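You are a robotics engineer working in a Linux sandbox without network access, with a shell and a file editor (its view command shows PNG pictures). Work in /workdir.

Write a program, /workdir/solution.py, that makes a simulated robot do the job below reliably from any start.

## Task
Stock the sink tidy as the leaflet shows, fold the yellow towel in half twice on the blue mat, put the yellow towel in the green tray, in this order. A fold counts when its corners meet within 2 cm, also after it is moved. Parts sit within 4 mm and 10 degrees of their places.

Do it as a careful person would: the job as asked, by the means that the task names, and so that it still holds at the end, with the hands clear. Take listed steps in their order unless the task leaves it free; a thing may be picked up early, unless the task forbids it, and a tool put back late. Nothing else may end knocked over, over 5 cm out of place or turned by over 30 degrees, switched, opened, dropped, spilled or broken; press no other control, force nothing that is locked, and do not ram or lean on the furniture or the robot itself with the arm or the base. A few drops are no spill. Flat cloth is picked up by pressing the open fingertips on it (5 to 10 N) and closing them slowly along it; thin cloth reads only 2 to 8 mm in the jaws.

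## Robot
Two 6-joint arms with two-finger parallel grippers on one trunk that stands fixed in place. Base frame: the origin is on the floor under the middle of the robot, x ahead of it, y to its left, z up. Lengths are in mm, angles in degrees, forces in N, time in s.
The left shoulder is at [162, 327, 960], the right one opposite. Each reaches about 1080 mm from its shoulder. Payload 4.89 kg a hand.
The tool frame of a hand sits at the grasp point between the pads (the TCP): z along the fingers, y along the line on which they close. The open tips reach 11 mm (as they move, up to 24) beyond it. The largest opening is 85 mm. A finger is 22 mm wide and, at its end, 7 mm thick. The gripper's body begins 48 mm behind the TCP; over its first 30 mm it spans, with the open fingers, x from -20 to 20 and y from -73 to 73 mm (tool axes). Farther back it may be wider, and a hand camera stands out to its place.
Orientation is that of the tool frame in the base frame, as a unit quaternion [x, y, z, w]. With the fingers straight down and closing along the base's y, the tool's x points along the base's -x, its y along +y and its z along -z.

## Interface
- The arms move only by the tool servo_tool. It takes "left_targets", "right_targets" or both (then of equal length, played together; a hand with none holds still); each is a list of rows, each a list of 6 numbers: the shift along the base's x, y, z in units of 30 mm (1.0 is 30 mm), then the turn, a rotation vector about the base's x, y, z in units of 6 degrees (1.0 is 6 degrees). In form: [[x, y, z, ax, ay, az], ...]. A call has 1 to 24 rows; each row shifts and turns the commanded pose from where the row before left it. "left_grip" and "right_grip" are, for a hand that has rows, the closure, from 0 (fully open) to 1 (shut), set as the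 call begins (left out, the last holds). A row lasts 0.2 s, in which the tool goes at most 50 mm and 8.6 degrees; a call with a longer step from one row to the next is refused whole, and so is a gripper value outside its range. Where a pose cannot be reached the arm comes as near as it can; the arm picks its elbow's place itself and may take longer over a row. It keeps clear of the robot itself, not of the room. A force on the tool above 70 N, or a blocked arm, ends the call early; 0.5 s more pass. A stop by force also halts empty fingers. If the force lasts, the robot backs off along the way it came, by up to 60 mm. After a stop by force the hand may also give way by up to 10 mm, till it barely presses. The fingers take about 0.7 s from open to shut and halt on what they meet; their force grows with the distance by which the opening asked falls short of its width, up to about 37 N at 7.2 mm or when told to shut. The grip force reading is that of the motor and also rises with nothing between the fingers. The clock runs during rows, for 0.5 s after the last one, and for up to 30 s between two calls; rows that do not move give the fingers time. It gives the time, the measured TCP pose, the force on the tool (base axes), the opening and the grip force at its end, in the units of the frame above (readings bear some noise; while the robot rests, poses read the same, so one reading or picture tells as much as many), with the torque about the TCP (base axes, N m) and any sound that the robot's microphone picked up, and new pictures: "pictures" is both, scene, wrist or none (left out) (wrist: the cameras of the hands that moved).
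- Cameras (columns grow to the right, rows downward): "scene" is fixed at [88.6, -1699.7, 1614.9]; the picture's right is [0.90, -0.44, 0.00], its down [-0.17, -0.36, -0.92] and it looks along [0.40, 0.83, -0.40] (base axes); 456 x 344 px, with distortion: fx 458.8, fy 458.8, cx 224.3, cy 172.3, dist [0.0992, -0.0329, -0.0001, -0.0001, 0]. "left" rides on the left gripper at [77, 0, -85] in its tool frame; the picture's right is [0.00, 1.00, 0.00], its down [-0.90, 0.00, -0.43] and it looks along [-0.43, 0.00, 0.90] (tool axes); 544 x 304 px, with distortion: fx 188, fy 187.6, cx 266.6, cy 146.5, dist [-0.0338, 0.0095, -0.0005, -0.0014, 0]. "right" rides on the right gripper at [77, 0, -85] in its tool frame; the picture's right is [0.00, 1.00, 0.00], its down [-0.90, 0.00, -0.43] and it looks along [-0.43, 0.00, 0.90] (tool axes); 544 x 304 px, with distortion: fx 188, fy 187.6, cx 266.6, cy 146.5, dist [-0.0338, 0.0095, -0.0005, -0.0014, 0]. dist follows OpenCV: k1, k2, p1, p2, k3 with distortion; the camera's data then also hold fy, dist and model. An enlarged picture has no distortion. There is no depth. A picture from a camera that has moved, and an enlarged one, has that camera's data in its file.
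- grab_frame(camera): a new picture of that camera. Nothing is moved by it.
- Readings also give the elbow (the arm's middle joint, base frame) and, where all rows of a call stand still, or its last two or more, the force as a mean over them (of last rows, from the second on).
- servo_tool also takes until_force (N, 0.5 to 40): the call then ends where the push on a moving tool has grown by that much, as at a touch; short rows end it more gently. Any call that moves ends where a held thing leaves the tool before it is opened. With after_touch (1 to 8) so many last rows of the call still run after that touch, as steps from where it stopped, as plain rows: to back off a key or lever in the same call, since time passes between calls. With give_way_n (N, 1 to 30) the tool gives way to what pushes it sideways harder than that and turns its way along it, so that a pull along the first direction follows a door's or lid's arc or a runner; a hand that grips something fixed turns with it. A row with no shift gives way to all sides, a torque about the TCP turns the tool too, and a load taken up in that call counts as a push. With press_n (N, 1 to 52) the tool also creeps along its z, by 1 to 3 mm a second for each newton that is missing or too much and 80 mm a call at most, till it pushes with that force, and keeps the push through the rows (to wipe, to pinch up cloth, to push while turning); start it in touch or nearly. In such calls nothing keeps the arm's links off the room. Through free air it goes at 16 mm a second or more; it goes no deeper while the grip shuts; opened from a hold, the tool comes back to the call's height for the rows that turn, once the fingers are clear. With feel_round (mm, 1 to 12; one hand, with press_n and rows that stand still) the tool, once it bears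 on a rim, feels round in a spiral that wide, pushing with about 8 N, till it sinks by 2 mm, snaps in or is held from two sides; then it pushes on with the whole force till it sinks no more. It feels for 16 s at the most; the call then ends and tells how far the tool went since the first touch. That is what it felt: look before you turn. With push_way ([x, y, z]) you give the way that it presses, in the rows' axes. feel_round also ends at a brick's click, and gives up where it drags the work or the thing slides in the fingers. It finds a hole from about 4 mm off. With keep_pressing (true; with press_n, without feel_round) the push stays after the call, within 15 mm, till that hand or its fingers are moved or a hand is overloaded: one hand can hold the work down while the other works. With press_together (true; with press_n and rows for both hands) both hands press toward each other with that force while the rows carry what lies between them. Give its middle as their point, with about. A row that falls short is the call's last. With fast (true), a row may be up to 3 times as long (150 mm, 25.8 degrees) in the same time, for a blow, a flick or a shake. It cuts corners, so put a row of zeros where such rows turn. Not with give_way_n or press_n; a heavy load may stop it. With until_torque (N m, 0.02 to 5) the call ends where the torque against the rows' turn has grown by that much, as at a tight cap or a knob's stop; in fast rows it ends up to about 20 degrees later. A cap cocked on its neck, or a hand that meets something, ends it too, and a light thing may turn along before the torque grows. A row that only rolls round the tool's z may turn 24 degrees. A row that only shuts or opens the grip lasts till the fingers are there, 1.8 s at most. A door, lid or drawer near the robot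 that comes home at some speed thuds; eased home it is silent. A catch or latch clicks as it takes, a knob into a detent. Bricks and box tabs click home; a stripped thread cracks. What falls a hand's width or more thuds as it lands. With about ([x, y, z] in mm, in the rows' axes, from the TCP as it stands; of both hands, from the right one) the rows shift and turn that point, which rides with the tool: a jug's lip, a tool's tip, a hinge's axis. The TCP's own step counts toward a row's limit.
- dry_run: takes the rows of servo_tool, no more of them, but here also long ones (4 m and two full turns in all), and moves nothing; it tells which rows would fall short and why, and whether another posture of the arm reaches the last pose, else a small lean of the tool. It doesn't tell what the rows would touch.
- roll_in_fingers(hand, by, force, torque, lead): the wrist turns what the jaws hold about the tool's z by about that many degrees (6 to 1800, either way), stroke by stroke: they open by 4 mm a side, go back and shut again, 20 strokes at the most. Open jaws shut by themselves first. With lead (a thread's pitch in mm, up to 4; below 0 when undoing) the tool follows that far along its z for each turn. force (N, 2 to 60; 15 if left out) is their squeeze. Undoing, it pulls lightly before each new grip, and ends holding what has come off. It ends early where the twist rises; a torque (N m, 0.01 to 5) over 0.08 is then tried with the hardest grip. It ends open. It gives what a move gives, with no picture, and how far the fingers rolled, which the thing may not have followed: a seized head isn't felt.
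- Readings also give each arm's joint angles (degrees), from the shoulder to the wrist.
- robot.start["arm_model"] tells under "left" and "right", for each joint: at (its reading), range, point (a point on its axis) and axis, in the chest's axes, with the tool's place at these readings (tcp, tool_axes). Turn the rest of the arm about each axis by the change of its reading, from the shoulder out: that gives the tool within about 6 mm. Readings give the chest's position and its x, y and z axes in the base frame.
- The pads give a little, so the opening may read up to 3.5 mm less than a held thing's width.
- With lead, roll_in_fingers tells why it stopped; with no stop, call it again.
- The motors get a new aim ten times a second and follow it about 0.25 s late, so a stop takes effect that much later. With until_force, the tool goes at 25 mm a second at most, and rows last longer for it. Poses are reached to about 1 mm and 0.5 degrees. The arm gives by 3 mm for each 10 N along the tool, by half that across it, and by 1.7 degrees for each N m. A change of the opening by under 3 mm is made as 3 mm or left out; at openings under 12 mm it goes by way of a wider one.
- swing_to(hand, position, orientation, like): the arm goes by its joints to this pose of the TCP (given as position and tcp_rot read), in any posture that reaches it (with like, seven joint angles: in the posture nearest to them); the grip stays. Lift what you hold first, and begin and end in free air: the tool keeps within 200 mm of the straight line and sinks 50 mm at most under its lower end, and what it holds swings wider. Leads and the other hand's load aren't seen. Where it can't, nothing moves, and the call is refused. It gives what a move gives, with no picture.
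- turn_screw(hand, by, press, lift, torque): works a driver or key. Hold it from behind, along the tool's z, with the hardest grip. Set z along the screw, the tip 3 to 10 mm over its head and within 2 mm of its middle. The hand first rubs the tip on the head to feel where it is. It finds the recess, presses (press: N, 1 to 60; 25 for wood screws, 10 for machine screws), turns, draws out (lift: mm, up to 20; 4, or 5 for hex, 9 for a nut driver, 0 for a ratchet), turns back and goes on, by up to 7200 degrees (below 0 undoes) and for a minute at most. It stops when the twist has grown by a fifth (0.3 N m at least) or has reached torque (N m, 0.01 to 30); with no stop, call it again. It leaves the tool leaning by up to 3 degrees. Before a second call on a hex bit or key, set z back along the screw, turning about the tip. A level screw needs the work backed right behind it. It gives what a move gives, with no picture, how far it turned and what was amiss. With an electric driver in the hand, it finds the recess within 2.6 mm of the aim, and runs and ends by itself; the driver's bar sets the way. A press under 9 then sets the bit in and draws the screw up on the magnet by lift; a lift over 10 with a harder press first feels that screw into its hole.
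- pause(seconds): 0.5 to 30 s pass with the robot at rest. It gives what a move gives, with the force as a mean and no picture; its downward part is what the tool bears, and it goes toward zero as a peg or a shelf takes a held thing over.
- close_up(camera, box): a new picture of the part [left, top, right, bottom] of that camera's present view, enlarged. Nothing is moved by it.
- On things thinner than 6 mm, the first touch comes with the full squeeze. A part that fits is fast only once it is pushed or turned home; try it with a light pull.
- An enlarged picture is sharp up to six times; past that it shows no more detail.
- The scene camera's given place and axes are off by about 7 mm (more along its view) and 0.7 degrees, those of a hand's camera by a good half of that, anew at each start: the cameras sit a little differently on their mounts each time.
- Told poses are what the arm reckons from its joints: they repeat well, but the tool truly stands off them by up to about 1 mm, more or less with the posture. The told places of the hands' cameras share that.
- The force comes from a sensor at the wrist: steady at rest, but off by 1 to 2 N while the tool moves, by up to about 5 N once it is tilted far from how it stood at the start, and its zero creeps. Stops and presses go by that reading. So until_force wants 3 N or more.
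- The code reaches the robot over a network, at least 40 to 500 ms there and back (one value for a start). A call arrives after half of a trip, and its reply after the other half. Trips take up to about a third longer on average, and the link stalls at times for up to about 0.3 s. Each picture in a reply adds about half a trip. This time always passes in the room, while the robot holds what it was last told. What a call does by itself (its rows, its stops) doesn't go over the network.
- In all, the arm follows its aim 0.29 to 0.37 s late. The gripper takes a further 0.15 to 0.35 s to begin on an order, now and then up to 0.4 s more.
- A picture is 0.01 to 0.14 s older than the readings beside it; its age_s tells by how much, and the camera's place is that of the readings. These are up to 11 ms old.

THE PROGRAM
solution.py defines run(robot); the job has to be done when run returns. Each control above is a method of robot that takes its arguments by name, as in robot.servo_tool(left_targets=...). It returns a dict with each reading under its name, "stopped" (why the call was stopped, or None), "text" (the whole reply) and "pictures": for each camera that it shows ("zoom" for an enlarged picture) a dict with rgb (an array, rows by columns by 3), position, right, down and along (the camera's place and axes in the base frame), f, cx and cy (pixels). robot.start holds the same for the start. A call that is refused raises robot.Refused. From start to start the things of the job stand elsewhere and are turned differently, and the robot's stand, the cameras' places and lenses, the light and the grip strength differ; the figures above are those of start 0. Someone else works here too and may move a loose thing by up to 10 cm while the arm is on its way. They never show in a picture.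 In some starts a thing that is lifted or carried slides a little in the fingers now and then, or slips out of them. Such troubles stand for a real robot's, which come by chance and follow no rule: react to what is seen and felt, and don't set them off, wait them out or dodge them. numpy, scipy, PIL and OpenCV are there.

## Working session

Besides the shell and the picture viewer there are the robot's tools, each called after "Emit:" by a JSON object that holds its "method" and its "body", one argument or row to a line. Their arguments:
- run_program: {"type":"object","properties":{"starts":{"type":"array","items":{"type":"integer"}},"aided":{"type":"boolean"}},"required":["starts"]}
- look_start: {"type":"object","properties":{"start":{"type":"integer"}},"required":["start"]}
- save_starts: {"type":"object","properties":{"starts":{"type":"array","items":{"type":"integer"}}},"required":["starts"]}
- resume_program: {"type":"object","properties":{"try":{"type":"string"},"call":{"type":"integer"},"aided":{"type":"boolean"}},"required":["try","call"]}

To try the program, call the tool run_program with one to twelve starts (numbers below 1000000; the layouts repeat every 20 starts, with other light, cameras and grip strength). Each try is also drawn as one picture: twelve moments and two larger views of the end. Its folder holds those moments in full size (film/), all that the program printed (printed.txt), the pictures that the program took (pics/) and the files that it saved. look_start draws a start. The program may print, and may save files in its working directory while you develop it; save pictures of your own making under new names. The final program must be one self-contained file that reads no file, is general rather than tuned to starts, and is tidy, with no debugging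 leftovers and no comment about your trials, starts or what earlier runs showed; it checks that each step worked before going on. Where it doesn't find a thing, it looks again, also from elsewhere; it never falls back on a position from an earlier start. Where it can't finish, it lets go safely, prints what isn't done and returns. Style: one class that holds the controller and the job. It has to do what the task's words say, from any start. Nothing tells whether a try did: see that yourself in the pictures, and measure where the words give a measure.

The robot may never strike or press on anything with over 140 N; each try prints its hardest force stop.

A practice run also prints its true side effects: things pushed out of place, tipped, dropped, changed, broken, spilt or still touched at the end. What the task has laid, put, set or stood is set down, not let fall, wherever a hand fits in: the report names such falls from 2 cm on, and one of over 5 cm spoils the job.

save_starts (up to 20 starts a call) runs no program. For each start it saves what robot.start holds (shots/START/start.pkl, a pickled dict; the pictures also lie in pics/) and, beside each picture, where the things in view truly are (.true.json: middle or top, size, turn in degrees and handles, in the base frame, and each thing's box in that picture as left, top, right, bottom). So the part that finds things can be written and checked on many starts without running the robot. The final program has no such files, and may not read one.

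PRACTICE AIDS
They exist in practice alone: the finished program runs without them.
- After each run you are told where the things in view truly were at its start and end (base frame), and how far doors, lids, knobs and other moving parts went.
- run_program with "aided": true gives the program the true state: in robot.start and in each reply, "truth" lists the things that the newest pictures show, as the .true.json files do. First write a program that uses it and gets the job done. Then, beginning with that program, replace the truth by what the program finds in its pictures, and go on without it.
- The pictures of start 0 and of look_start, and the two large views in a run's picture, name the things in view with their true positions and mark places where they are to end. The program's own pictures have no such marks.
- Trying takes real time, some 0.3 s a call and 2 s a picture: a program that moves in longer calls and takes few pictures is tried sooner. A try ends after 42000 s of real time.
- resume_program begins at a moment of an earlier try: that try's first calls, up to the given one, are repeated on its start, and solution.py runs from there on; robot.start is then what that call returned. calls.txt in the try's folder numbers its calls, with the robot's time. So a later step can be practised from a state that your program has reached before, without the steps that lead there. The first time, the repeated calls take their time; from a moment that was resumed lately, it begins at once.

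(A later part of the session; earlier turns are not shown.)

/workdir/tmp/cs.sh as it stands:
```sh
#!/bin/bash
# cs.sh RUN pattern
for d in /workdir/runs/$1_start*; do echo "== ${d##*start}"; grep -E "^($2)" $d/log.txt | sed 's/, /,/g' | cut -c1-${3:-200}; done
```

Emit:
{"method": "run_program", "body": {
  "starts": [180,181,182,183,184,185,187,189,191,195,196,198],
  "aided": true
}}

```text
start 180: the program ran to its end; ended at 140 s after 80 calls; force stops 0; side effects: kit towel is still touched; picture: runs/035_start180/film.png
truly, at the start (base frame, mm): white sink tidy middle [868.0, 110.0, 762.0], turned -85.0 degrees; small dish soap bottle middle [986.0, 213.0, 808.0], turned -85.0 degrees; wooden palm brush middle [908.0, 206.0, 775.0], turned 95.0 degrees; black sink stopper middle [835.0, 200.0, 760.0], turned 95.0 degrees; blue scouring block middle [773.0, 194.0, 765.0], turned -85.0 degrees; pink soap bar middle [718.0, 189.0, 764.0], turned -85.0 degrees; yellow towel middle [837.0, -178.0, 760.0], its own corners [[784.0, -105.0, 743.0], [948.0, -95.0, 742.0], [913.0, -183.0, 767.0], [741.0, -262.0, 741.0]], 25% lying open; linen tray top [834.0, -457.0, 744.0], turned -68.0 degrees; small brown tray middle [862.0, 160.0, 746.0], turned -85.0 degrees
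truly, at the end (base frame, mm): white sink tidy middle [868.0, 110.0, 762.0], turned -85.0 degrees; small dish soap bottle middle [986.0, 213.0, 808.0], turned -85.0 degrees; wooden palm brush middle [908.0, 206.0, 775.0], turned 95.0 degrees; black sink stopper middle [835.0, 200.0, 760.0], turned 95.0 degrees; blue scouring block middle [773.0, 194.0, 765.0], turned -85.0 degrees; pink soap bar middle [718.0, 189.0, 764.0], turned -85.0 degrees; yellow towel middle [761.0, -137.0, 808.0], its own corners [[767.0, 19.0, 931.0], [782.0, -246.0, 927.0], [847.0, -302.0, 741.0], [864.0, -16.0, 755.0]], 42% lying open; blue mat top [860.0, -165.0, 740.0], turned -90.0 degrees; linen tray top [834.0, -457.0, 744.0], turned -68.0 degrees; small brown tray middle [862.0, 160.0, 746.0], turned -85.0 degrees; green tray middle [834.0, -457.0, 754.0], turned -68.0 degrees; sink tidy leaflet middle [1151.0, 69.0, 873.0], turned -89.0 degrees
^^^^^^^^^^^^^^^^^^^^^^^^^^^^^^^^
  File "/workdir/src/cloth.py", line 350, in fold
    raise Trouble("the towel's lower half did not lie flat")
motion.Trouble: the towel's lower half did not lie flat

start 181: the program ran to its end; ended at 236 s after 118 calls; force stops 0; side effects: none; picture: runs/035_start181/film.png
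truly, at the start (base frame, mm): white sink tidy middle [856.0, 110.0, 762.0], turned -91.0 degrees; small dish soap bottle middle [984.0, 200.0, 808.0], turned -91.0 degrees; wooden palm brush middle [906.0, 201.0, 775.0], turned 89.0 degrees; black sink stopper middle [832.0, 202.0, 760.0], turned 89.0 degrees; blue scouring block middle [770.0, 204.0, 765.0], turned -91.0 degrees; pink soap bar middle [715.0, 205.0, 764.0], turned -91.0 degrees; yellow towel middle [837.0, -177.0, 760.0], its own corners [[784.0, -105.0, 743.0], [948.0, -94.0, 742.0], [913.0, -183.0, 767.0], [742.0, -261.0, 741.0]], 25% lying open; linen tray top [806.0, -458.0, 744.0], turned -75.0 degrees; green tray middle [806.0, -458.0, 754.0], turned -75.0 degrees; small brown tray middle [856.0, 160.0, 746.0], turned -91.0 degrees
truly, at the end (base frame, mm): white sink tidy middle [856.0, 110.0, 762.0], turned -91.0 degrees; small dish soap bottle middle [984.0, 200.0, 808.0], turned -91.0 degrees; wooden palm brush middle [906.0, 201.0, 775.0], turned 89.0 degrees; black sink stopper middle [832.0, 202.0, 760.0], turned 89.0 degrees; blue scouring block middle [770.0, 204.0, 765.0], turned -91.0 degrees; pink soap bar middle [715.0, 205.0, 764.0], turned -91.0 degrees; yellow towel middle [648.0, -151.0, 715.0], its own corners [[605.0, -130.0, 745.0], [812.0, -269.0, 764.0], [647.0, 74.0, 741.0], [579.0, -70.0, 548.0]], 45% lying open; blue mat top [860.0, -165.0, 740.0], turned -90.0 degrees; linen tray top [806.0, -458.0, 744.0], turned -75.0 degrees; green tray middle [806.0, -458.0, 754.0], turned -75.0 degrees; small brown tray middle [856.0, 160.0, 746.0], turned -91.0 degrees; pizza box leaflet middle [1219.0, -370.0, 873.0], turned -90.0 degrees
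truly, parts that move: brown pizza box left lid wing turns from 90 (shut) to 0 (open) degrees: 0 at the start, 0 to 0 on the way, 0 at the end; brown pizza box lid turns from 90 (shut) to 0 (open) degrees: 0 at the start, 0 to 0 on the way, 0 at the end; brown pizza box right lid wing turns from 90 (shut) to 0 (open) degrees: 0 at the start, 0 to 0 on the way, 0 at the end
^^^^^^^^^^^^^^^
  File "/workdir/src/cloth.py", line 325, in take_edge
    raise Trouble("the towel's edge was not gripped at both ends")
motion.Trouble: the towel's edge was not gripped at both ends

start 182: the program ran to its end; ended at 162 s after 87 calls; force stops 0; side effects: kit towel is still touched; picture: runs/035_start182/film.png
truly, at the start (base frame, mm): white sink tidy middle [844.0, 131.0, 762.0], turned -101.0 degrees; small dish soap bottle middle [986.0, 198.0, 808.0], turned -101.0 degrees; wooden palm brush middle [910.0, 212.0, 775.0], turned 79.0 degrees; black sink stopper middle [837.0, 226.0, 760.0], turned 79.0 degrees; blue scouring block middle [776.0, 238.0, 765.0], turned -101.0 degrees; pink soap bar middle [722.0, 248.0, 764.0], turned -101.0 degrees; yellow towel middle [837.0, -177.0, 760.0], its own corners [[784.0, -105.0, 743.0], [948.0, -94.0, 742.0], [913.0, -183.0, 767.0], [742.0, -261.0, 741.0]], 25% lying open; linen tray top [798.0, -419.0, 744.0], turned -96.0 degrees; green tray middle [798.0, -419.0, 754.0], turned -96.0 degrees; small brown tray middle [853.0, 180.0, 746.0], turned -101.0 degrees
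truly, at the end (base frame, mm): white sink tidy middle [844.0, 131.0, 762.0], turned -101.0 degrees; small dish soap bottle middle [986.0, 198.0, 808.0], turned -101.0 degrees; wooden palm brush middle [910.0, 212.0, 775.0], turned 79.0 degrees; black sink stopper middle [837.0, 226.0, 760.0], turned 79.0 degrees; blue scouring block middle [776.0, 238.0, 765.0], turned -101.0 degrees; pink soap bar middle [722.0, 248.0, 764.0], turned -101.0 degrees; yellow towel middle [768.0, -109.0, 805.0], its own corners [[764.0, 32.0, 936.0], [765.0, -253.0, 936.0], [872.0, -258.0, 741.0], [872.0, 29.0, 758.0]], 43% lying open; blue mat top [860.0, -165.0, 740.0], turned -90.0 degrees; linen tray top [798.0, -419.0, 744.0], turned -96.0 degrees; green tray middle [798.0, -419.0, 754.0], turned -96.0 degrees; small brown tray middle [853.0, 180.0, 746.0], turned -101.0 degrees
truly, parts that move: brown pizza box left lid wing turns from 90 (shut) to 0 (open) degrees: 0 at the start, 0 to 0 on the way, 0 at the end; brown pizza box lid turns from 90 (shut) to 0 (open) degrees: 0 at the start, 0 to 0 on the way, 0 at the end; brown pizza box right lid wing turns from 90 (shut) to 0 (open) degrees: 0 at the start, 0 to 0 on the way, 0 at the end; brown pizza box lid flap turns from 90 (shut) to 0 (open) degrees: 0 at the start, 0 to 0 on the way, 0 at the end
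^^^^^^^^^^^^^^^^^^^^^^^^^^^^^^^^
  File "/workdir/src/cloth.py", line 350, in fold
    raise Trouble("the towel's lower half did not lie flat")
motion.Trouble: the towel's lower half did not lie flat

start 183: the program ran to its end; ended at 233 s after 105 calls; force stops 0; side effects: kit towel is still touched; picture: runs/035_start183/film.png
truly, at the start (base frame, mm): white sink tidy middle [442.0, -69.0, 762.0], turned 0.0 degrees; small dish soap bottle middle [350.0, 58.0, 808.0], turned 0.0 degrees; wooden palm brush middle [350.0, -20.0, 775.0], turned 180.0 degrees; black sink stopper middle [350.0, -94.0, 760.0], turned 180.0 degrees; blue scouring block middle [350.0, -156.0, 765.0], turned 0.0 degrees; pink soap bar middle [350.0, -211.0, 764.0], turned 0.0 degrees; yellow towel middle [728.0, -13.0, 760.0], its own corners [[655.0, -66.0, 743.0], [645.0, 98.0, 742.0], [733.0, 63.0, 767.0], [812.0, -109.0, 741.0]], 25% lying open; blue mat top [715.0, 10.0, 740.0], turned 0.0 degrees; linen tray top [1021.0, 18.0, 744.0], turned 26.0 degrees; sink tidy leaflet middle [452.0, 335.0, 873.0], turned 8.0 degrees; small brown tray middle [392.0, -70.0, 746.0], turned 0.0 degrees; pizza box leaflet middle [920.0, 368.0, 873.0], turned 0.0 degrees
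truly, at the end (base frame, mm): white sink tidy middle [442.0, -69.0, 762.0], turned 0.0 degrees; small dish soap bottle middle [350.0, 58.0, 808.0], turned 0.0 degrees; wooden palm brush middle [350.0, -20.0, 775.0], turned 180.0 degrees; black sink stopper middle [350.0, -94.0, 760.0], turned 180.0 degrees; blue scouring block middle [350.0, -156.0, 765.0], turned 0.0 degrees; pink soap bar middle [350.0, -211.0, 764.0], turned 0.0 degrees; yellow towel middle [644.0, 0.0, 844.0], its own corners [[635.0, 46.0, 810.0], [671.0, 3.0, 1072.0], [738.0, 7.0, 743.0], [688.0, -111.0, 741.0]], 16% lying open; blue mat top [715.0, 10.0, 740.0], turned 0.0 degrees; linen tray top [1021.0, 18.0, 744.0], turned 26.0 degrees
^^^^^^^^^^^^^^^
  File "/workdir/src/cloth.py", line 262, in take_second
    raise Trouble("the second corner of the towel was not found")
motion.Trouble: the second corner of the towel was not found

start 184: the program ran to its end; ended at 152 s after 80 calls; force stops 0; side effects: kit towel is still touched; picture: runs/035_start184/film.png
truly, at the start (base frame, mm): white sink tidy middle [815.0, 54.0, 762.0], turned -89.0 degrees; small dish soap bottle middle [940.0, 148.0, 808.0], turned -89.0 degrees; wooden palm brush middle [862.0, 147.0, 775.0], turned 91.0 degrees; black sink stopper middle [788.0, 146.0, 760.0], turned 91.0 degrees; blue scouring block middle [726.0, 145.0, 765.0], turned -89.0 degrees; pink soap bar middle [671.0, 144.0, 764.0], turned -89.0 degrees; yellow towel middle [837.0, -227.0, 760.0], its own corners [[784.0, -155.0, 743.0], [948.0, -144.0, 742.0], [913.0, -233.0, 767.0], [742.0, -311.0, 741.0]], 25% lying open; linen tray top [854.0, -522.0, 744.0], turned -90.0 degrees; green tray middle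 [854.0, -522.0, 754.0], turned -90.0 degrees; small brown tray middle [813.0, 104.0, 746.0], turned -89.0 degrees
truly, at the end (base frame, mm): white sink tidy middle [815.0, 54.0, 762.0], turned -89.0 degrees; small dish soap bottle middle [940.0, 148.0, 808.0], turned -89.0 degrees; wooden palm brush middle [862.0, 147.0, 775.0], turned 91.0 degrees; black sink stopper middle [788.0, 146.0, 760.0], turned 91.0 degrees; blue scouring block middle [726.0, 145.0, 765.0], turned -89.0 degrees; pink soap bar middle [671.0, 144.0, 764.0], turned -89.0 degrees; yellow towel middle [776.0, -167.0, 804.0], its own corners [[768.0, -19.0, 935.0], [768.0, -310.0, 937.0], [886.0, -317.0, 744.0], [879.0, -28.0, 756.0]], 43% lying open; blue mat top [860.0, -215.0, 740.0], turned -90.0 degrees; linen tray top [854.0, -522.0, 744.0], turned -90.0 degrees; small brown tray middle [813.0, 104.0, 746.0], turned -89.0 degrees; green tray middle [854.0, -522.0, 754.0], turned -90.0 degrees; sink tidy leaflet middle [1184.0, 43.0, 873.0], turned -91.0 degrees
^^^^^^^^^^^^^^^^^^^^^^^^^^^^^^^^
  File "/workdir/src/cloth.py", line 350, in fold
    raise Trouble("the towel's lower half did not lie flat")
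motion.Trouble: the towel's lower half did not lie flat

start 185: the program ran to its end; ended at 84 s after 47 calls; force stops 0; side effects: none; picture: runs/035_start185/film.png
truly, at the start (base frame, mm): white sink tidy middle [838.0, 20.0, 762.0], turned -87.0 degrees; small dish soap bottle middle [960.0, 118.0, 808.0], turned -87.0 degrees; wooden palm brush middle [882.0, 114.0, 775.0], turned 93.0 degrees; black sink stopper middle [808.0, 110.0, 760.0], turned 93.0 degrees; blue scouring block middle [747.0, 107.0, 765.0], turned -87.0 degrees; pink soap bar middle [692.0, 104.0, 764.0], turned -87.0 degrees; yellow towel middle [837.0, -277.0, 760.0], its own corners [[784.0, -205.0, 743.0], [948.0, -194.0, 742.0], [913.0, -283.0, 767.0], [742.0, -361.0, 741.0]], 25% lying open; linen tray top [819.0, -536.0, 744.0], turned -114.0 degrees; green tray middle [819.0, -536.0, 754.0], turned -114.0 degrees; steel spring middle [685.0, -845.0, 748.0], turned 90.0 degrees
truly, at the end (base frame, mm): white sink tidy middle [838.0, 20.0, 762.0], turned -87.0 degrees; small dish soap bottle middle [960.0, 118.0, 808.0], turned -87.0 degrees; wooden palm brush middle [882.0, 114.0, 775.0], turned 93.0 degrees; black sink stopper middle [808.0, 110.0, 760.0], turned 93.0 degrees; blue scouring block middle [747.0, 107.0, 765.0], turned -87.0 degrees; pink soap bar middle [692.0, 104.0, 764.0], turned -87.0 degrees; yellow towel middle [646.0, -222.0, 716.0], its own corners [[593.0, -242.0, 715.0], [818.0, -359.0, 767.0], [693.0, -68.0, 741.0], [579.0, -96.0, 570.0]], 47% lying open; blue mat top [860.0, -265.0, 740.0], turned -90.0 degrees; linen tray top [819.0, -536.0, 744.0], turned -114.0 degrees; small brown tray middle [835.0, 70.0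, 746.0], turned -87.0 degrees
truly, parts that move: brown pizza box lid turns from 90 (shut) to 0 (open) degrees: 0 at the start, 0 to 0 on the way, 0 at the end
ORNER)
    ~~~~~~~~~~~~~~^^^^^^^^^^^^^^^^^^^^^^^^^^
  File "/workdir/src/cloth.py", line 321, in take_edge
    raise Trouble("the towel does not lie flat")
motion.Trouble: the towel does not lie flat

start 187: the program ran to its end; ended at 189 s after 85 calls; force stops 0; side effects: kit towel is still touched; picture: runs/035_start187/film.png
truly, at the start (base frame, mm): white sink tidy middle [795.0, 109.0, 762.0], turned -93.0 degrees; small dish soap bottle middle [927.0, 194.0, 808.0], turned -93.0 degrees; wooden palm brush middle [849.0, 198.0, 775.0], turned 87.0 degrees; black sink stopper middle [775.0, 202.0, 760.0], turned 87.0 degrees; blue scouring block middle [713.0, 206.0, 765.0], turned -93.0 degrees; pink soap bar middle [658.0, 208.0, 764.0], turned -93.0 degrees; yellow towel middle [837.0, -178.0, 760.0], its own corners [[784.0, -105.0, 743.0], [948.0, -95.0, 742.0], [913.0, -183.0, 767.0], [741.0, -262.0, 741.0]], 25% lying open; linen tray top [922.0, -435.0, 744.0], turned -69.0 degrees; small brown tray middle [797.0, 159.0, 746.0], turned -93.0 degrees
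truly, at the end (base frame, mm): white sink tidy middle [795.0, 109.0, 762.0], turned -93.0 degrees; small dish soap bottle middle [927.0, 194.0, 808.0], turned -93.0 degrees; wooden palm brush middle [849.0, 198.0, 775.0], turned 87.0 degrees; black sink stopper middle [775.0, 202.0, 760.0], turned 87.0 degrees; blue scouring block middle [713.0, 206.0, 765.0], turned -93.0 degrees; pink soap bar middle [658.0, 208.0, 764.0], turned -93.0 degrees; yellow towel middle [832.0, -115.0, 848.0], its own corners [[852.0, -132.0, 815.0], [855.0, -116.0, 1077.0], [877.0, -28.0, 741.0], [682.0, -137.0, 752.0]], 16% lying open; blue mat top [860.0, -165.0, 740.0], turned -90.0 degrees; linen tray top [922.0, -435.0, 744.0], turned -69.0 degrees
truly, parts that move: brown pizza box left lid wing turns from 90 (shut) to 0 (open) degrees: 0 at the start, 0 to 0 on the way, 0 at the end; brown pizza box lid turns from 90 (shut) to 0 (open) degrees: 0 at the start, 0 to 0 on the way, 0 at the end; brown pizza box right lid wing turns from 90 (shut) to 0 (open) degrees: 0 at the start, 0 to 0 on the way, 0 at the end
^^^^^^^^^^^^^^^
  File "/workdir/src/cloth.py", line 262, in take_second
    raise Trouble("the second corner of the towel was not found")
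motion.Trouble: the second corner of the towel was not found

start 189: the program ran to its end; ended at 37 s after 24 calls; force stops 0; side effects: none; picture: runs/035_start189/film.png
truly, at the start (base frame, mm): white sink tidy middle [824.0, 176.0, 762.0], turned -85.0 degrees; small dish soap bottle middle [942.0, 280.0, 808.0], turned -85.0 degrees; wooden palm brush middle [864.0, 273.0, 775.0], turned 95.0 degrees; black sink stopper middle [791.0, 266.0, 760.0], turned 95.0 degrees; blue scouring block middle [729.0, 260.0, 765.0], turned -85.0 degrees; pink soap bar middle [674.0, 254.0, 764.0], turned -85.0 degrees; yellow towel middle [837.0, -127.0, 760.0], its own corners [[784.0, -55.0, 743.0], [948.0, -44.0, 742.0], [913.0, -133.0, 767.0], [742.0, -211.0, 741.0]], 25% lying open; linen tray top [814.0, -484.0, 744.0], turned -88.0 degrees; small brown tray middle [819.0, 226.0, 746.0], turned -85.0 degrees; green tray middle [814.0, -484.0, 754.0], turned -88.0 degrees
truly, at the end (base frame, mm): white sink tidy middle [824.0, 176.0, 762.0], turned -85.0 degrees; small dish soap bottle middle [942.0, 280.0, 808.0], turned -85.0 degrees; wooden palm brush middle [864.0, 273.0, 775.0], turned 95.0 degrees; black sink stopper middle [791.0, 266.0, 760.0], turned 95.0 degrees; blue scouring block middle [729.0, 260.0, 765.0], turned -85.0 degrees; pink soap bar middle [674.0, 254.0, 764.0], turned -85.0 degrees; yellow towel middle [836.0, -113.0, 757.0], its own corners [[783.0, -11.0, 741.0], [818.0, -57.0, 778.0], [872.0, -105.0, 750.0], [739.0, -223.0, 741.0]], 30% lying open; blue mat top [860.0, -115.0, 740.0], turned -90.0 degrees; linen tray top [814.0, -484.0, 744.0], turned -88.0 degrees; sink tidy leaflet middle [1123.0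, 154.0, 873.0], turned -89.0 degrees; small brown tray middle [819.0, 226.0, 746.0], turned -85.0 degrees
truly, parts that move: brown pizza box left lid wing turns from 90 (shut) to 0 (open) degrees: 0 at the start, 0 to 0 on the way, 0 at the end; brown pizza box lid turns from 90 (shut) to 0 (open) degrees: 0 at the start, 0 to 0 on the way, 0 at the end; brown pizza box right lid wing turns from 90 (shut) to 0 (open) degrees: 0 at the start, 0 to 0 on the way, 0 at the end
~~~~~~~~~~~~~^^^^^^^^^^^^^^^^^^
  File "/workdir/src/cloth.py", line 253, in take_second
    raise Trouble("the towel slipped out of the fingers")
motion.Trouble: the towel slipped out of the fingers

start 191: the program ran to its end; ended at 87 s after 48 calls; force stops 0; side effects: none; picture: runs/035_start191/film.png
truly, at the start (base frame, mm): white sink tidy middle [829.0, 105.0, 762.0], turned -84.0 degrees; small dish soap bottle middle [946.0, 209.0, 808.0], turned -84.0 degrees; wooden palm brush middle [868.0, 202.0, 775.0], turned 96.0 degrees; black sink stopper middle [795.0, 194.0, 760.0], turned 96.0 degrees; blue scouring block middle [733.0, 188.0, 765.0], turned -84.0 degrees; pink soap bar middle [678.0, 182.0, 764.0], turned -84.0 degrees; yellow towel middle [837.0, -177.0, 760.0], its own corners [[784.0, -105.0, 743.0], [948.0, -94.0, 742.0], [913.0, -183.0, 767.0], [742.0, -261.0, 741.0]], 25% lying open; linen tray top [792.0, -416.0, 744.0], turned -105.0 degrees; small brown tray middle [823.0, 155.0, 746.0], turned -84.0 degrees; green tray middle [792.0, -416.0, 754.0], turned -105.0 degrees
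truly, at the end (base frame, mm): white sink tidy middle [829.0, 105.0, 762.0], turned -84.0 degrees; small dish soap bottle middle [946.0, 209.0, 808.0], turned -84.0 degrees; wooden palm brush middle [868.0, 202.0, 775.0], turned 96.0 degrees; black sink stopper middle [795.0, 194.0, 760.0], turned 96.0 degrees; blue scouring block middle [733.0, 188.0, 765.0], turned -84.0 degrees; pink soap bar middle [678.0, 182.0, 764.0], turned -84.0 degrees; yellow towel middle [650.0, -203.0, 709.0], its own corners [[664.0, -121.0, 743.0], [847.0, -254.0, 767.0], [592.0, -25.0, 680.0], [584.0, -261.0, 517.0]], 29% lying open; blue mat top [860.0, -165.0, 740.0], turned -90.0 degrees; linen tray top [792.0, -416.0, 744.0], turned -105.0 degrees; small brown tray middle [823.0, 155.0, 746.0], turned -84.0 degrees; green tray middle [792.0, -416.0, 754.0], turned -105.0 degrees
ORNER)
    ~~~~~~~~~~~~~~^^^^^^^^^^^^^^^^^^^^^^^^^^
  File "/workdir/src/cloth.py", line 321, in take_edge
    raise Trouble("the towel does not lie flat")
motion.Trouble: the towel does not lie flat

start 195: the program ran to its end; ended at 47 s after 25 calls; force stops 0; side effects: none; picture: runs/035_start195/film.png
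truly, at the start (base frame, mm): white sink tidy middle [804.0, 208.0, 762.0], turned -97.0 degrees; small dish soap bottle middle [941.0, 284.0, 808.0], turned -97.0 degrees; wooden palm brush middle [864.0, 294.0, 775.0], turned 83.0 degrees; black sink stopper middle [790.0, 303.0, 760.0], turned 83.0 degrees; blue scouring block middle [729.0, 310.0, 765.0], turned -97.0 degrees; pink soap bar middle [674.0, 317.0, 764.0], turned -97.0 degrees; yellow towel middle [837.0, -77.0, 760.0], its own corners [[784.0, -5.0, 743.0], [948.0, 5.0, 742.0], [917.0, -87.0, 762.0], [742.0, -161.0, 741.0]], 25% lying open; linen tray top [882.0, -304.0, 744.0], turned -114.0 degrees; small brown tray middle [809.0, 258.0, 746.0], turned -97.0 degrees
truly, at the end (base frame, mm): white sink tidy middle [804.0, 208.0, 762.0], turned -97.0 degrees; small dish soap bottle middle [941.0, 284.0, 808.0], turned -97.0 degrees; wooden palm brush middle [864.0, 294.0, 775.0], turned 83.0 degrees; black sink stopper middle [790.0, 303.0, 760.0], turned 83.0 degrees; blue scouring block middle [729.0, 310.0, 765.0], turned -97.0 degrees; pink soap bar middle [674.0, 317.0, 764.0], turned -97.0 degrees; yellow towel middle [838.0, -77.0, 760.0], its own corners [[784.0, -7.0, 741.0], [953.0, -2.0, 741.0], [917.0, -87.0, 762.0], [742.0, -161.0, 741.0]], 25% lying open; blue mat top [860.0, -65.0, 740.0], turned -90.0 degrees; linen tray top [882.0, -304.0, 744.0], turned -114.0 degrees; small brown tray middle [809.0, 258.0, 746.0], turned -97.0 degrees
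truly, parts that move: brown pizza box left lid wing turns from 90 (shut) to 0 (open) degrees: 0 at the start, 0 to 0 on the way, 0 at the end; brown pizza box lid turns from 90 (shut) to 0 (open) degrees: 0 at the start, 0 to 0 on the way, 0 at the end; brown pizza box right lid wing turns from 90 (shut) to 0 (open) degrees: 0 at the start, 0 to 0 on the way, 0 at the end
~~~~~~~~~~~~~^^^^^^^^^^^^^^^^^^
  File "/workdir/src/cloth.py", line 253, in take_second
    raise Trouble("the towel slipped out of the fingers")
motion.Trouble: the towel slipped out of the fingers

start 196: the program ran to its end; ended at 56 s after 29 calls; force stops 0; side effects: none; picture: runs/035_start196/film.png
truly, at the start (base frame, mm): white sink tidy middle [842.0, 24.0, 762.0], turned -79.0 degrees; small dish soap bottle middle [950.0, 138.0, 808.0], turned -79.0 degrees; wooden palm brush middle [873.0, 124.0, 775.0], turned 101.0 degrees; black sink stopper middle [801.0, 110.0, 760.0], turned 101.0 degrees; blue scouring block middle [740.0, 99.0, 765.0], turned -79.0 degrees; pink soap bar middle [686.0, 89.0, 764.0], turned -79.0 degrees; yellow towel middle [837.0, -278.0, 760.0], its own corners [[784.0, -205.0, 743.0], [948.0, -195.0, 742.0], [913.0, -283.0, 767.0], [741.0, -362.0, 741.0]], 25% lying open; linen tray top [815.0, -530.0, 744.0], turned -87.0 degrees; green tray middle [815.0, -530.0, 754.0], turned -87.0 degrees
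truly, at the end (base frame, mm): white sink tidy middle [842.0, 24.0, 762.0], turned -79.0 degrees; small dish soap bottle middle [950.0, 138.0, 808.0], turned -79.0 degrees; wooden palm brush middle [873.0, 124.0, 775.0], turned 101.0 degrees; black sink stopper middle [801.0, 110.0, 760.0], turned 101.0 degrees; blue scouring block middle [740.0, 99.0, 765.0], turned -79.0 degrees; pink soap bar middle [686.0, 89.0, 764.0], turned -79.0 degrees; yellow towel middle [838.0, -277.0, 760.0], its own corners [[784.0, -207.0, 741.0], [955.0, -192.0, 742.0], [913.0, -284.0, 767.0], [741.0, -362.0, 741.0]], 26% lying open; linen tray top [815.0, -530.0, 744.0], turned -87.0 degrees; small brown tray middle [832.0, 73.0, 746.0], turned -79.0 degrees; green tray middle [815.0, -530.0, 754.0], turned -87.0 degrees; sink tidy leaflet middle [1141.0, -25.0, 873.0], turned -93.0 degrees
truly, parts that move: brown pizza box left lid wing turns from 90 (shut) to 0 (open) degrees: 0 at the start, 0 to 0 on the way, 0 at the end; brown pizza box lid turns from 90 (shut) to 0 (open) degrees: 0 at the start, 0 to 0 on the way, 0 at the end; brown pizza box right lid wing turns from 90 (shut) to 0 (open) degrees: 0 at the start, 0 to 0 on the way, 0 at the end
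   ~~~~~~~~~~~~~~~^^^^^^^^^^^^
  File "/workdir/src/cloth.py", line 222, in take_first
    raise Trouble("no corner of the towel could be taken")
motion.Trouble: no corner of the towel could be taken

start 198: the program ran to its end; ended at 248 s after 137 calls; force stops 0; side effects: none; picture: runs/035_start198/film.png
truly, at the start (base frame, mm): white sink tidy middle [431.0, -6.0, 762.0], turned 3.0 degrees; small dish soap bottle middle [332.0, 116.0, 808.0], turned 3.0 degrees; wooden palm brush middle [336.0, 38.0, 775.0], turned -177.0 degrees; black sink stopper middle [340.0, -36.0, 760.0], turned -177.0 degrees; blue scouring block middle [343.0, -97.0, 765.0], turned 3.0 degrees; pink soap bar middle [346.0, -152.0, 764.0], turned 3.0 degrees; yellow towel middle [728.0, -13.0, 760.0], its own corners [[655.0, -66.0, 743.0], [645.0, 98.0, 742.0], [733.0, 63.0, 767.0], [812.0, -109.0, 741.0]], 25% lying open; blue mat top [715.0, 10.0, 740.0], turned 0.0 degrees; linen tray top [1025.0, 1.0, 744.0], turned -13.0 degrees; sink tidy leaflet middle [453.0, 357.0, 873.0], turned -3.0 degrees; small brown tray middle [381.0, -9.0, 746.0], turned 3.0 degrees; pizza box leaflet middle [920.0, 368.0, 873.0], turned 0.0 degrees
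truly, at the end (base frame, mm): white sink tidy middle [431.0, -6.0, 762.0], turned 3.0 degrees; small dish soap bottle middle [332.0, 116.0, 808.0], turned 3.0 degrees; wooden palm brush middle [336.0, 38.0, 775.0], turned -177.0 degrees; black sink stopper middle [340.0, -36.0, 760.0], turned -177.0 degrees; blue scouring block middle [343.0, -97.0, 765.0], turned 3.0 degrees; pink soap bar middle [346.0, -152.0, 764.0], turned 3.0 degrees; yellow towel middle [1028.0, -4.0, 761.0], its own corners [[934.0, -97.0, 753.0], [933.0, -79.0, 745.0], [1028.0, 12.0, 745.0], [947.0, 60.0, 761.0]], 28% lying open; blue mat top [715.0, 10.0, 740.0], turned 0.0 degrees; linen tray top [1025.0, 1.0, 744.0], turned -13.0 degrees; green tray middle [1025.0, 1.0, 754.0], turned -13.0 degrees; pizza box leaflet middle [920.0, 368.0, 873.0], turned 0.0 degrees
```

```bash
cd /workdir; tmp/cs.sh 035 'TAUT|SHEET' 150
```

```text
== 180
TAUT 324 [(1,[-3,0,3]),(2,[32,-10,-20])]
SHEET take_edge [[263,147,0],[256,-137,0],[-39,-172,-99],[-16,98,-108]] 0.74 d12,d03 313 303 spread 450 t 83.6 call 47
== 181
TAUT 392 [(1,[3,0,4]),(1,[-227,320,5])]
TAUT 391 [(1,[3,0,3]),(3,[2,7,59])]
TAUT 389 [(1,[2,0,3]),(3,[43,29,57])]
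TAUT 310 [(1,[5,-1,1]),(0,[-4,98,74])]
SHEET take_edge [[-15,-21,4],[192,-160,23],[27,183,0],[-41,39,-193]] 0.45 d12,d03 381 208 spread 381 t 229.6 call 114
== 182
TAUT 369 [(1,[-1,0,2]),(2,[5,0,0])]
SHEET take_edge [[221,154,0],[249,-135,0],[-36,-175,-129],[-3,90,-147]] 0.66 d12,d03 315 275 spread 437 t 105.5 call 54
== 183
TAUT 391 [(1,[-3,-1,0]),(2,[36,48,25])]
TAUT 389 [(1,[-2,0,-1]),(2,[0,0,-1])]
TAUT 387 [(1,[-2,0,-1]),(2,[0,-1,-4])]
TAUT 389 [(1,[-3,0,-1]),(2,[0,0,-1])]
TAUT 391 [(1,[-3,-1,-2]),(2,[0,0,-1])]
== 184
TAUT 311 [(1,[7,0,1]),(2,[25,20,33])]
SHEET take_edge [[208,143,0],[247,-147,5],[-1,-176,-113],[-18,43,-153]] 0.66 d12,d03 276 291 spread 398 t 92.2 call 47
== 185
TAUT 305 [(1,[3,0,-5]),(0,[16,61,48])]
SHEET take_edge [[-31,-36,-26],[194,-153,26],[69,138,0],[-45,110,-171]] 0.47 d12,d03 318 206 spread 406 t 84.2 call 47
== 187
TAUT 0 [(1,[2,1,-5]),(1,[-181,259,-5])]
TAUT 271 [(1,[3,1,-6]),(0,[-23,14,53])]
TAUT 393 [(1,[0,1,-7]),(3,[0,-42,30])]
== 189
== 191
TAUT 357 [(1,[4,0,1]),(3,[45,37,75])]
SHEET take_edge [[40,-5,2],[223,-138,26],[-32,91,-61],[-40,-145,-224]] 0.29 d12,d03 354 278 spread 363 t 86.9 call 48
== 195
== 196
== 198
TAUT 371 [(1,[-4,0,3]),(2,[-3,0,-9])]
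SHEET take_edge [[237,138,0],[253,-154,0],[-29,-171,-130],[-13,88,-141]] 0.68 d12,d03 311 292 spread 428 t 82.9 call 47
SHEET take_edge [[240,138,3],[241,-152,2],[250,-149,0],[250,139,9]] 0.5 d12,d03 10 12 spread 291 t 139.4 call 79
SHEET put_in_tray [[235,-57,7],[218,-74,0],[21,3,2],[-20,-100,-5]] 0.34 d12,d03 212 260 spread 260 t 211.3 call 118
SHEET put_in_tray [[135,-272,12],[153,-271,4],[244,-366,4],[292,-285,20]] 0.28 d12,d03 132 158 spread 158 t 247.4 call 137
```

```bash
cd /workdir; ls; ls runs | tail -20; wc -l src/*.py; cat solution.py; cat tmp/cs.sh
```

```text
__pycache__
bench.py
dev2.py
dev3.py
dev4.py
dev5.py
dev6.py
dev7.py
devlib.py
mont.py
pics
runs
shots
solution.py
src
start0
tmp
030_start167
030_start171
030_start174
030_start178
031_start161
032_start161
033_start161
034_start161
035_start180
035_start181
035_start182
035_start183
035_start184
035_start185
035_start187
035_start189
035_start191
035_start195
035_start196
035_start198
  396 src/cloth.py
  221 src/motion.py
  322 src/sight.py
  177 src/tidy.py
   74 src/towel.py
 1190 total
import sys; sys.path.insert(0,'/workdir')
from dev6 import *
class Job(CLog,Motion,Sight,Tidy,Cloth): pass
def run(robot):
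    j=Job(); j.setup(robot)
    try:
        j.survey(); b=j.blocks['brown tray']; j.blocks['things']=(b[0],b[1],(300,150),812); j.fold_towel()
    except Exception: j.say(traceback.format_exc()); print(traceback.format_exc()[-200:])
#!/bin/bash
# cs.sh RUN pattern
for d in /workdir/runs/$1_start*; do echo "== ${d##*start}"; grep -E "^($2)" $d/log.txt | sed 's/, /,/g' | cut -c1-${3:-200}; done
```

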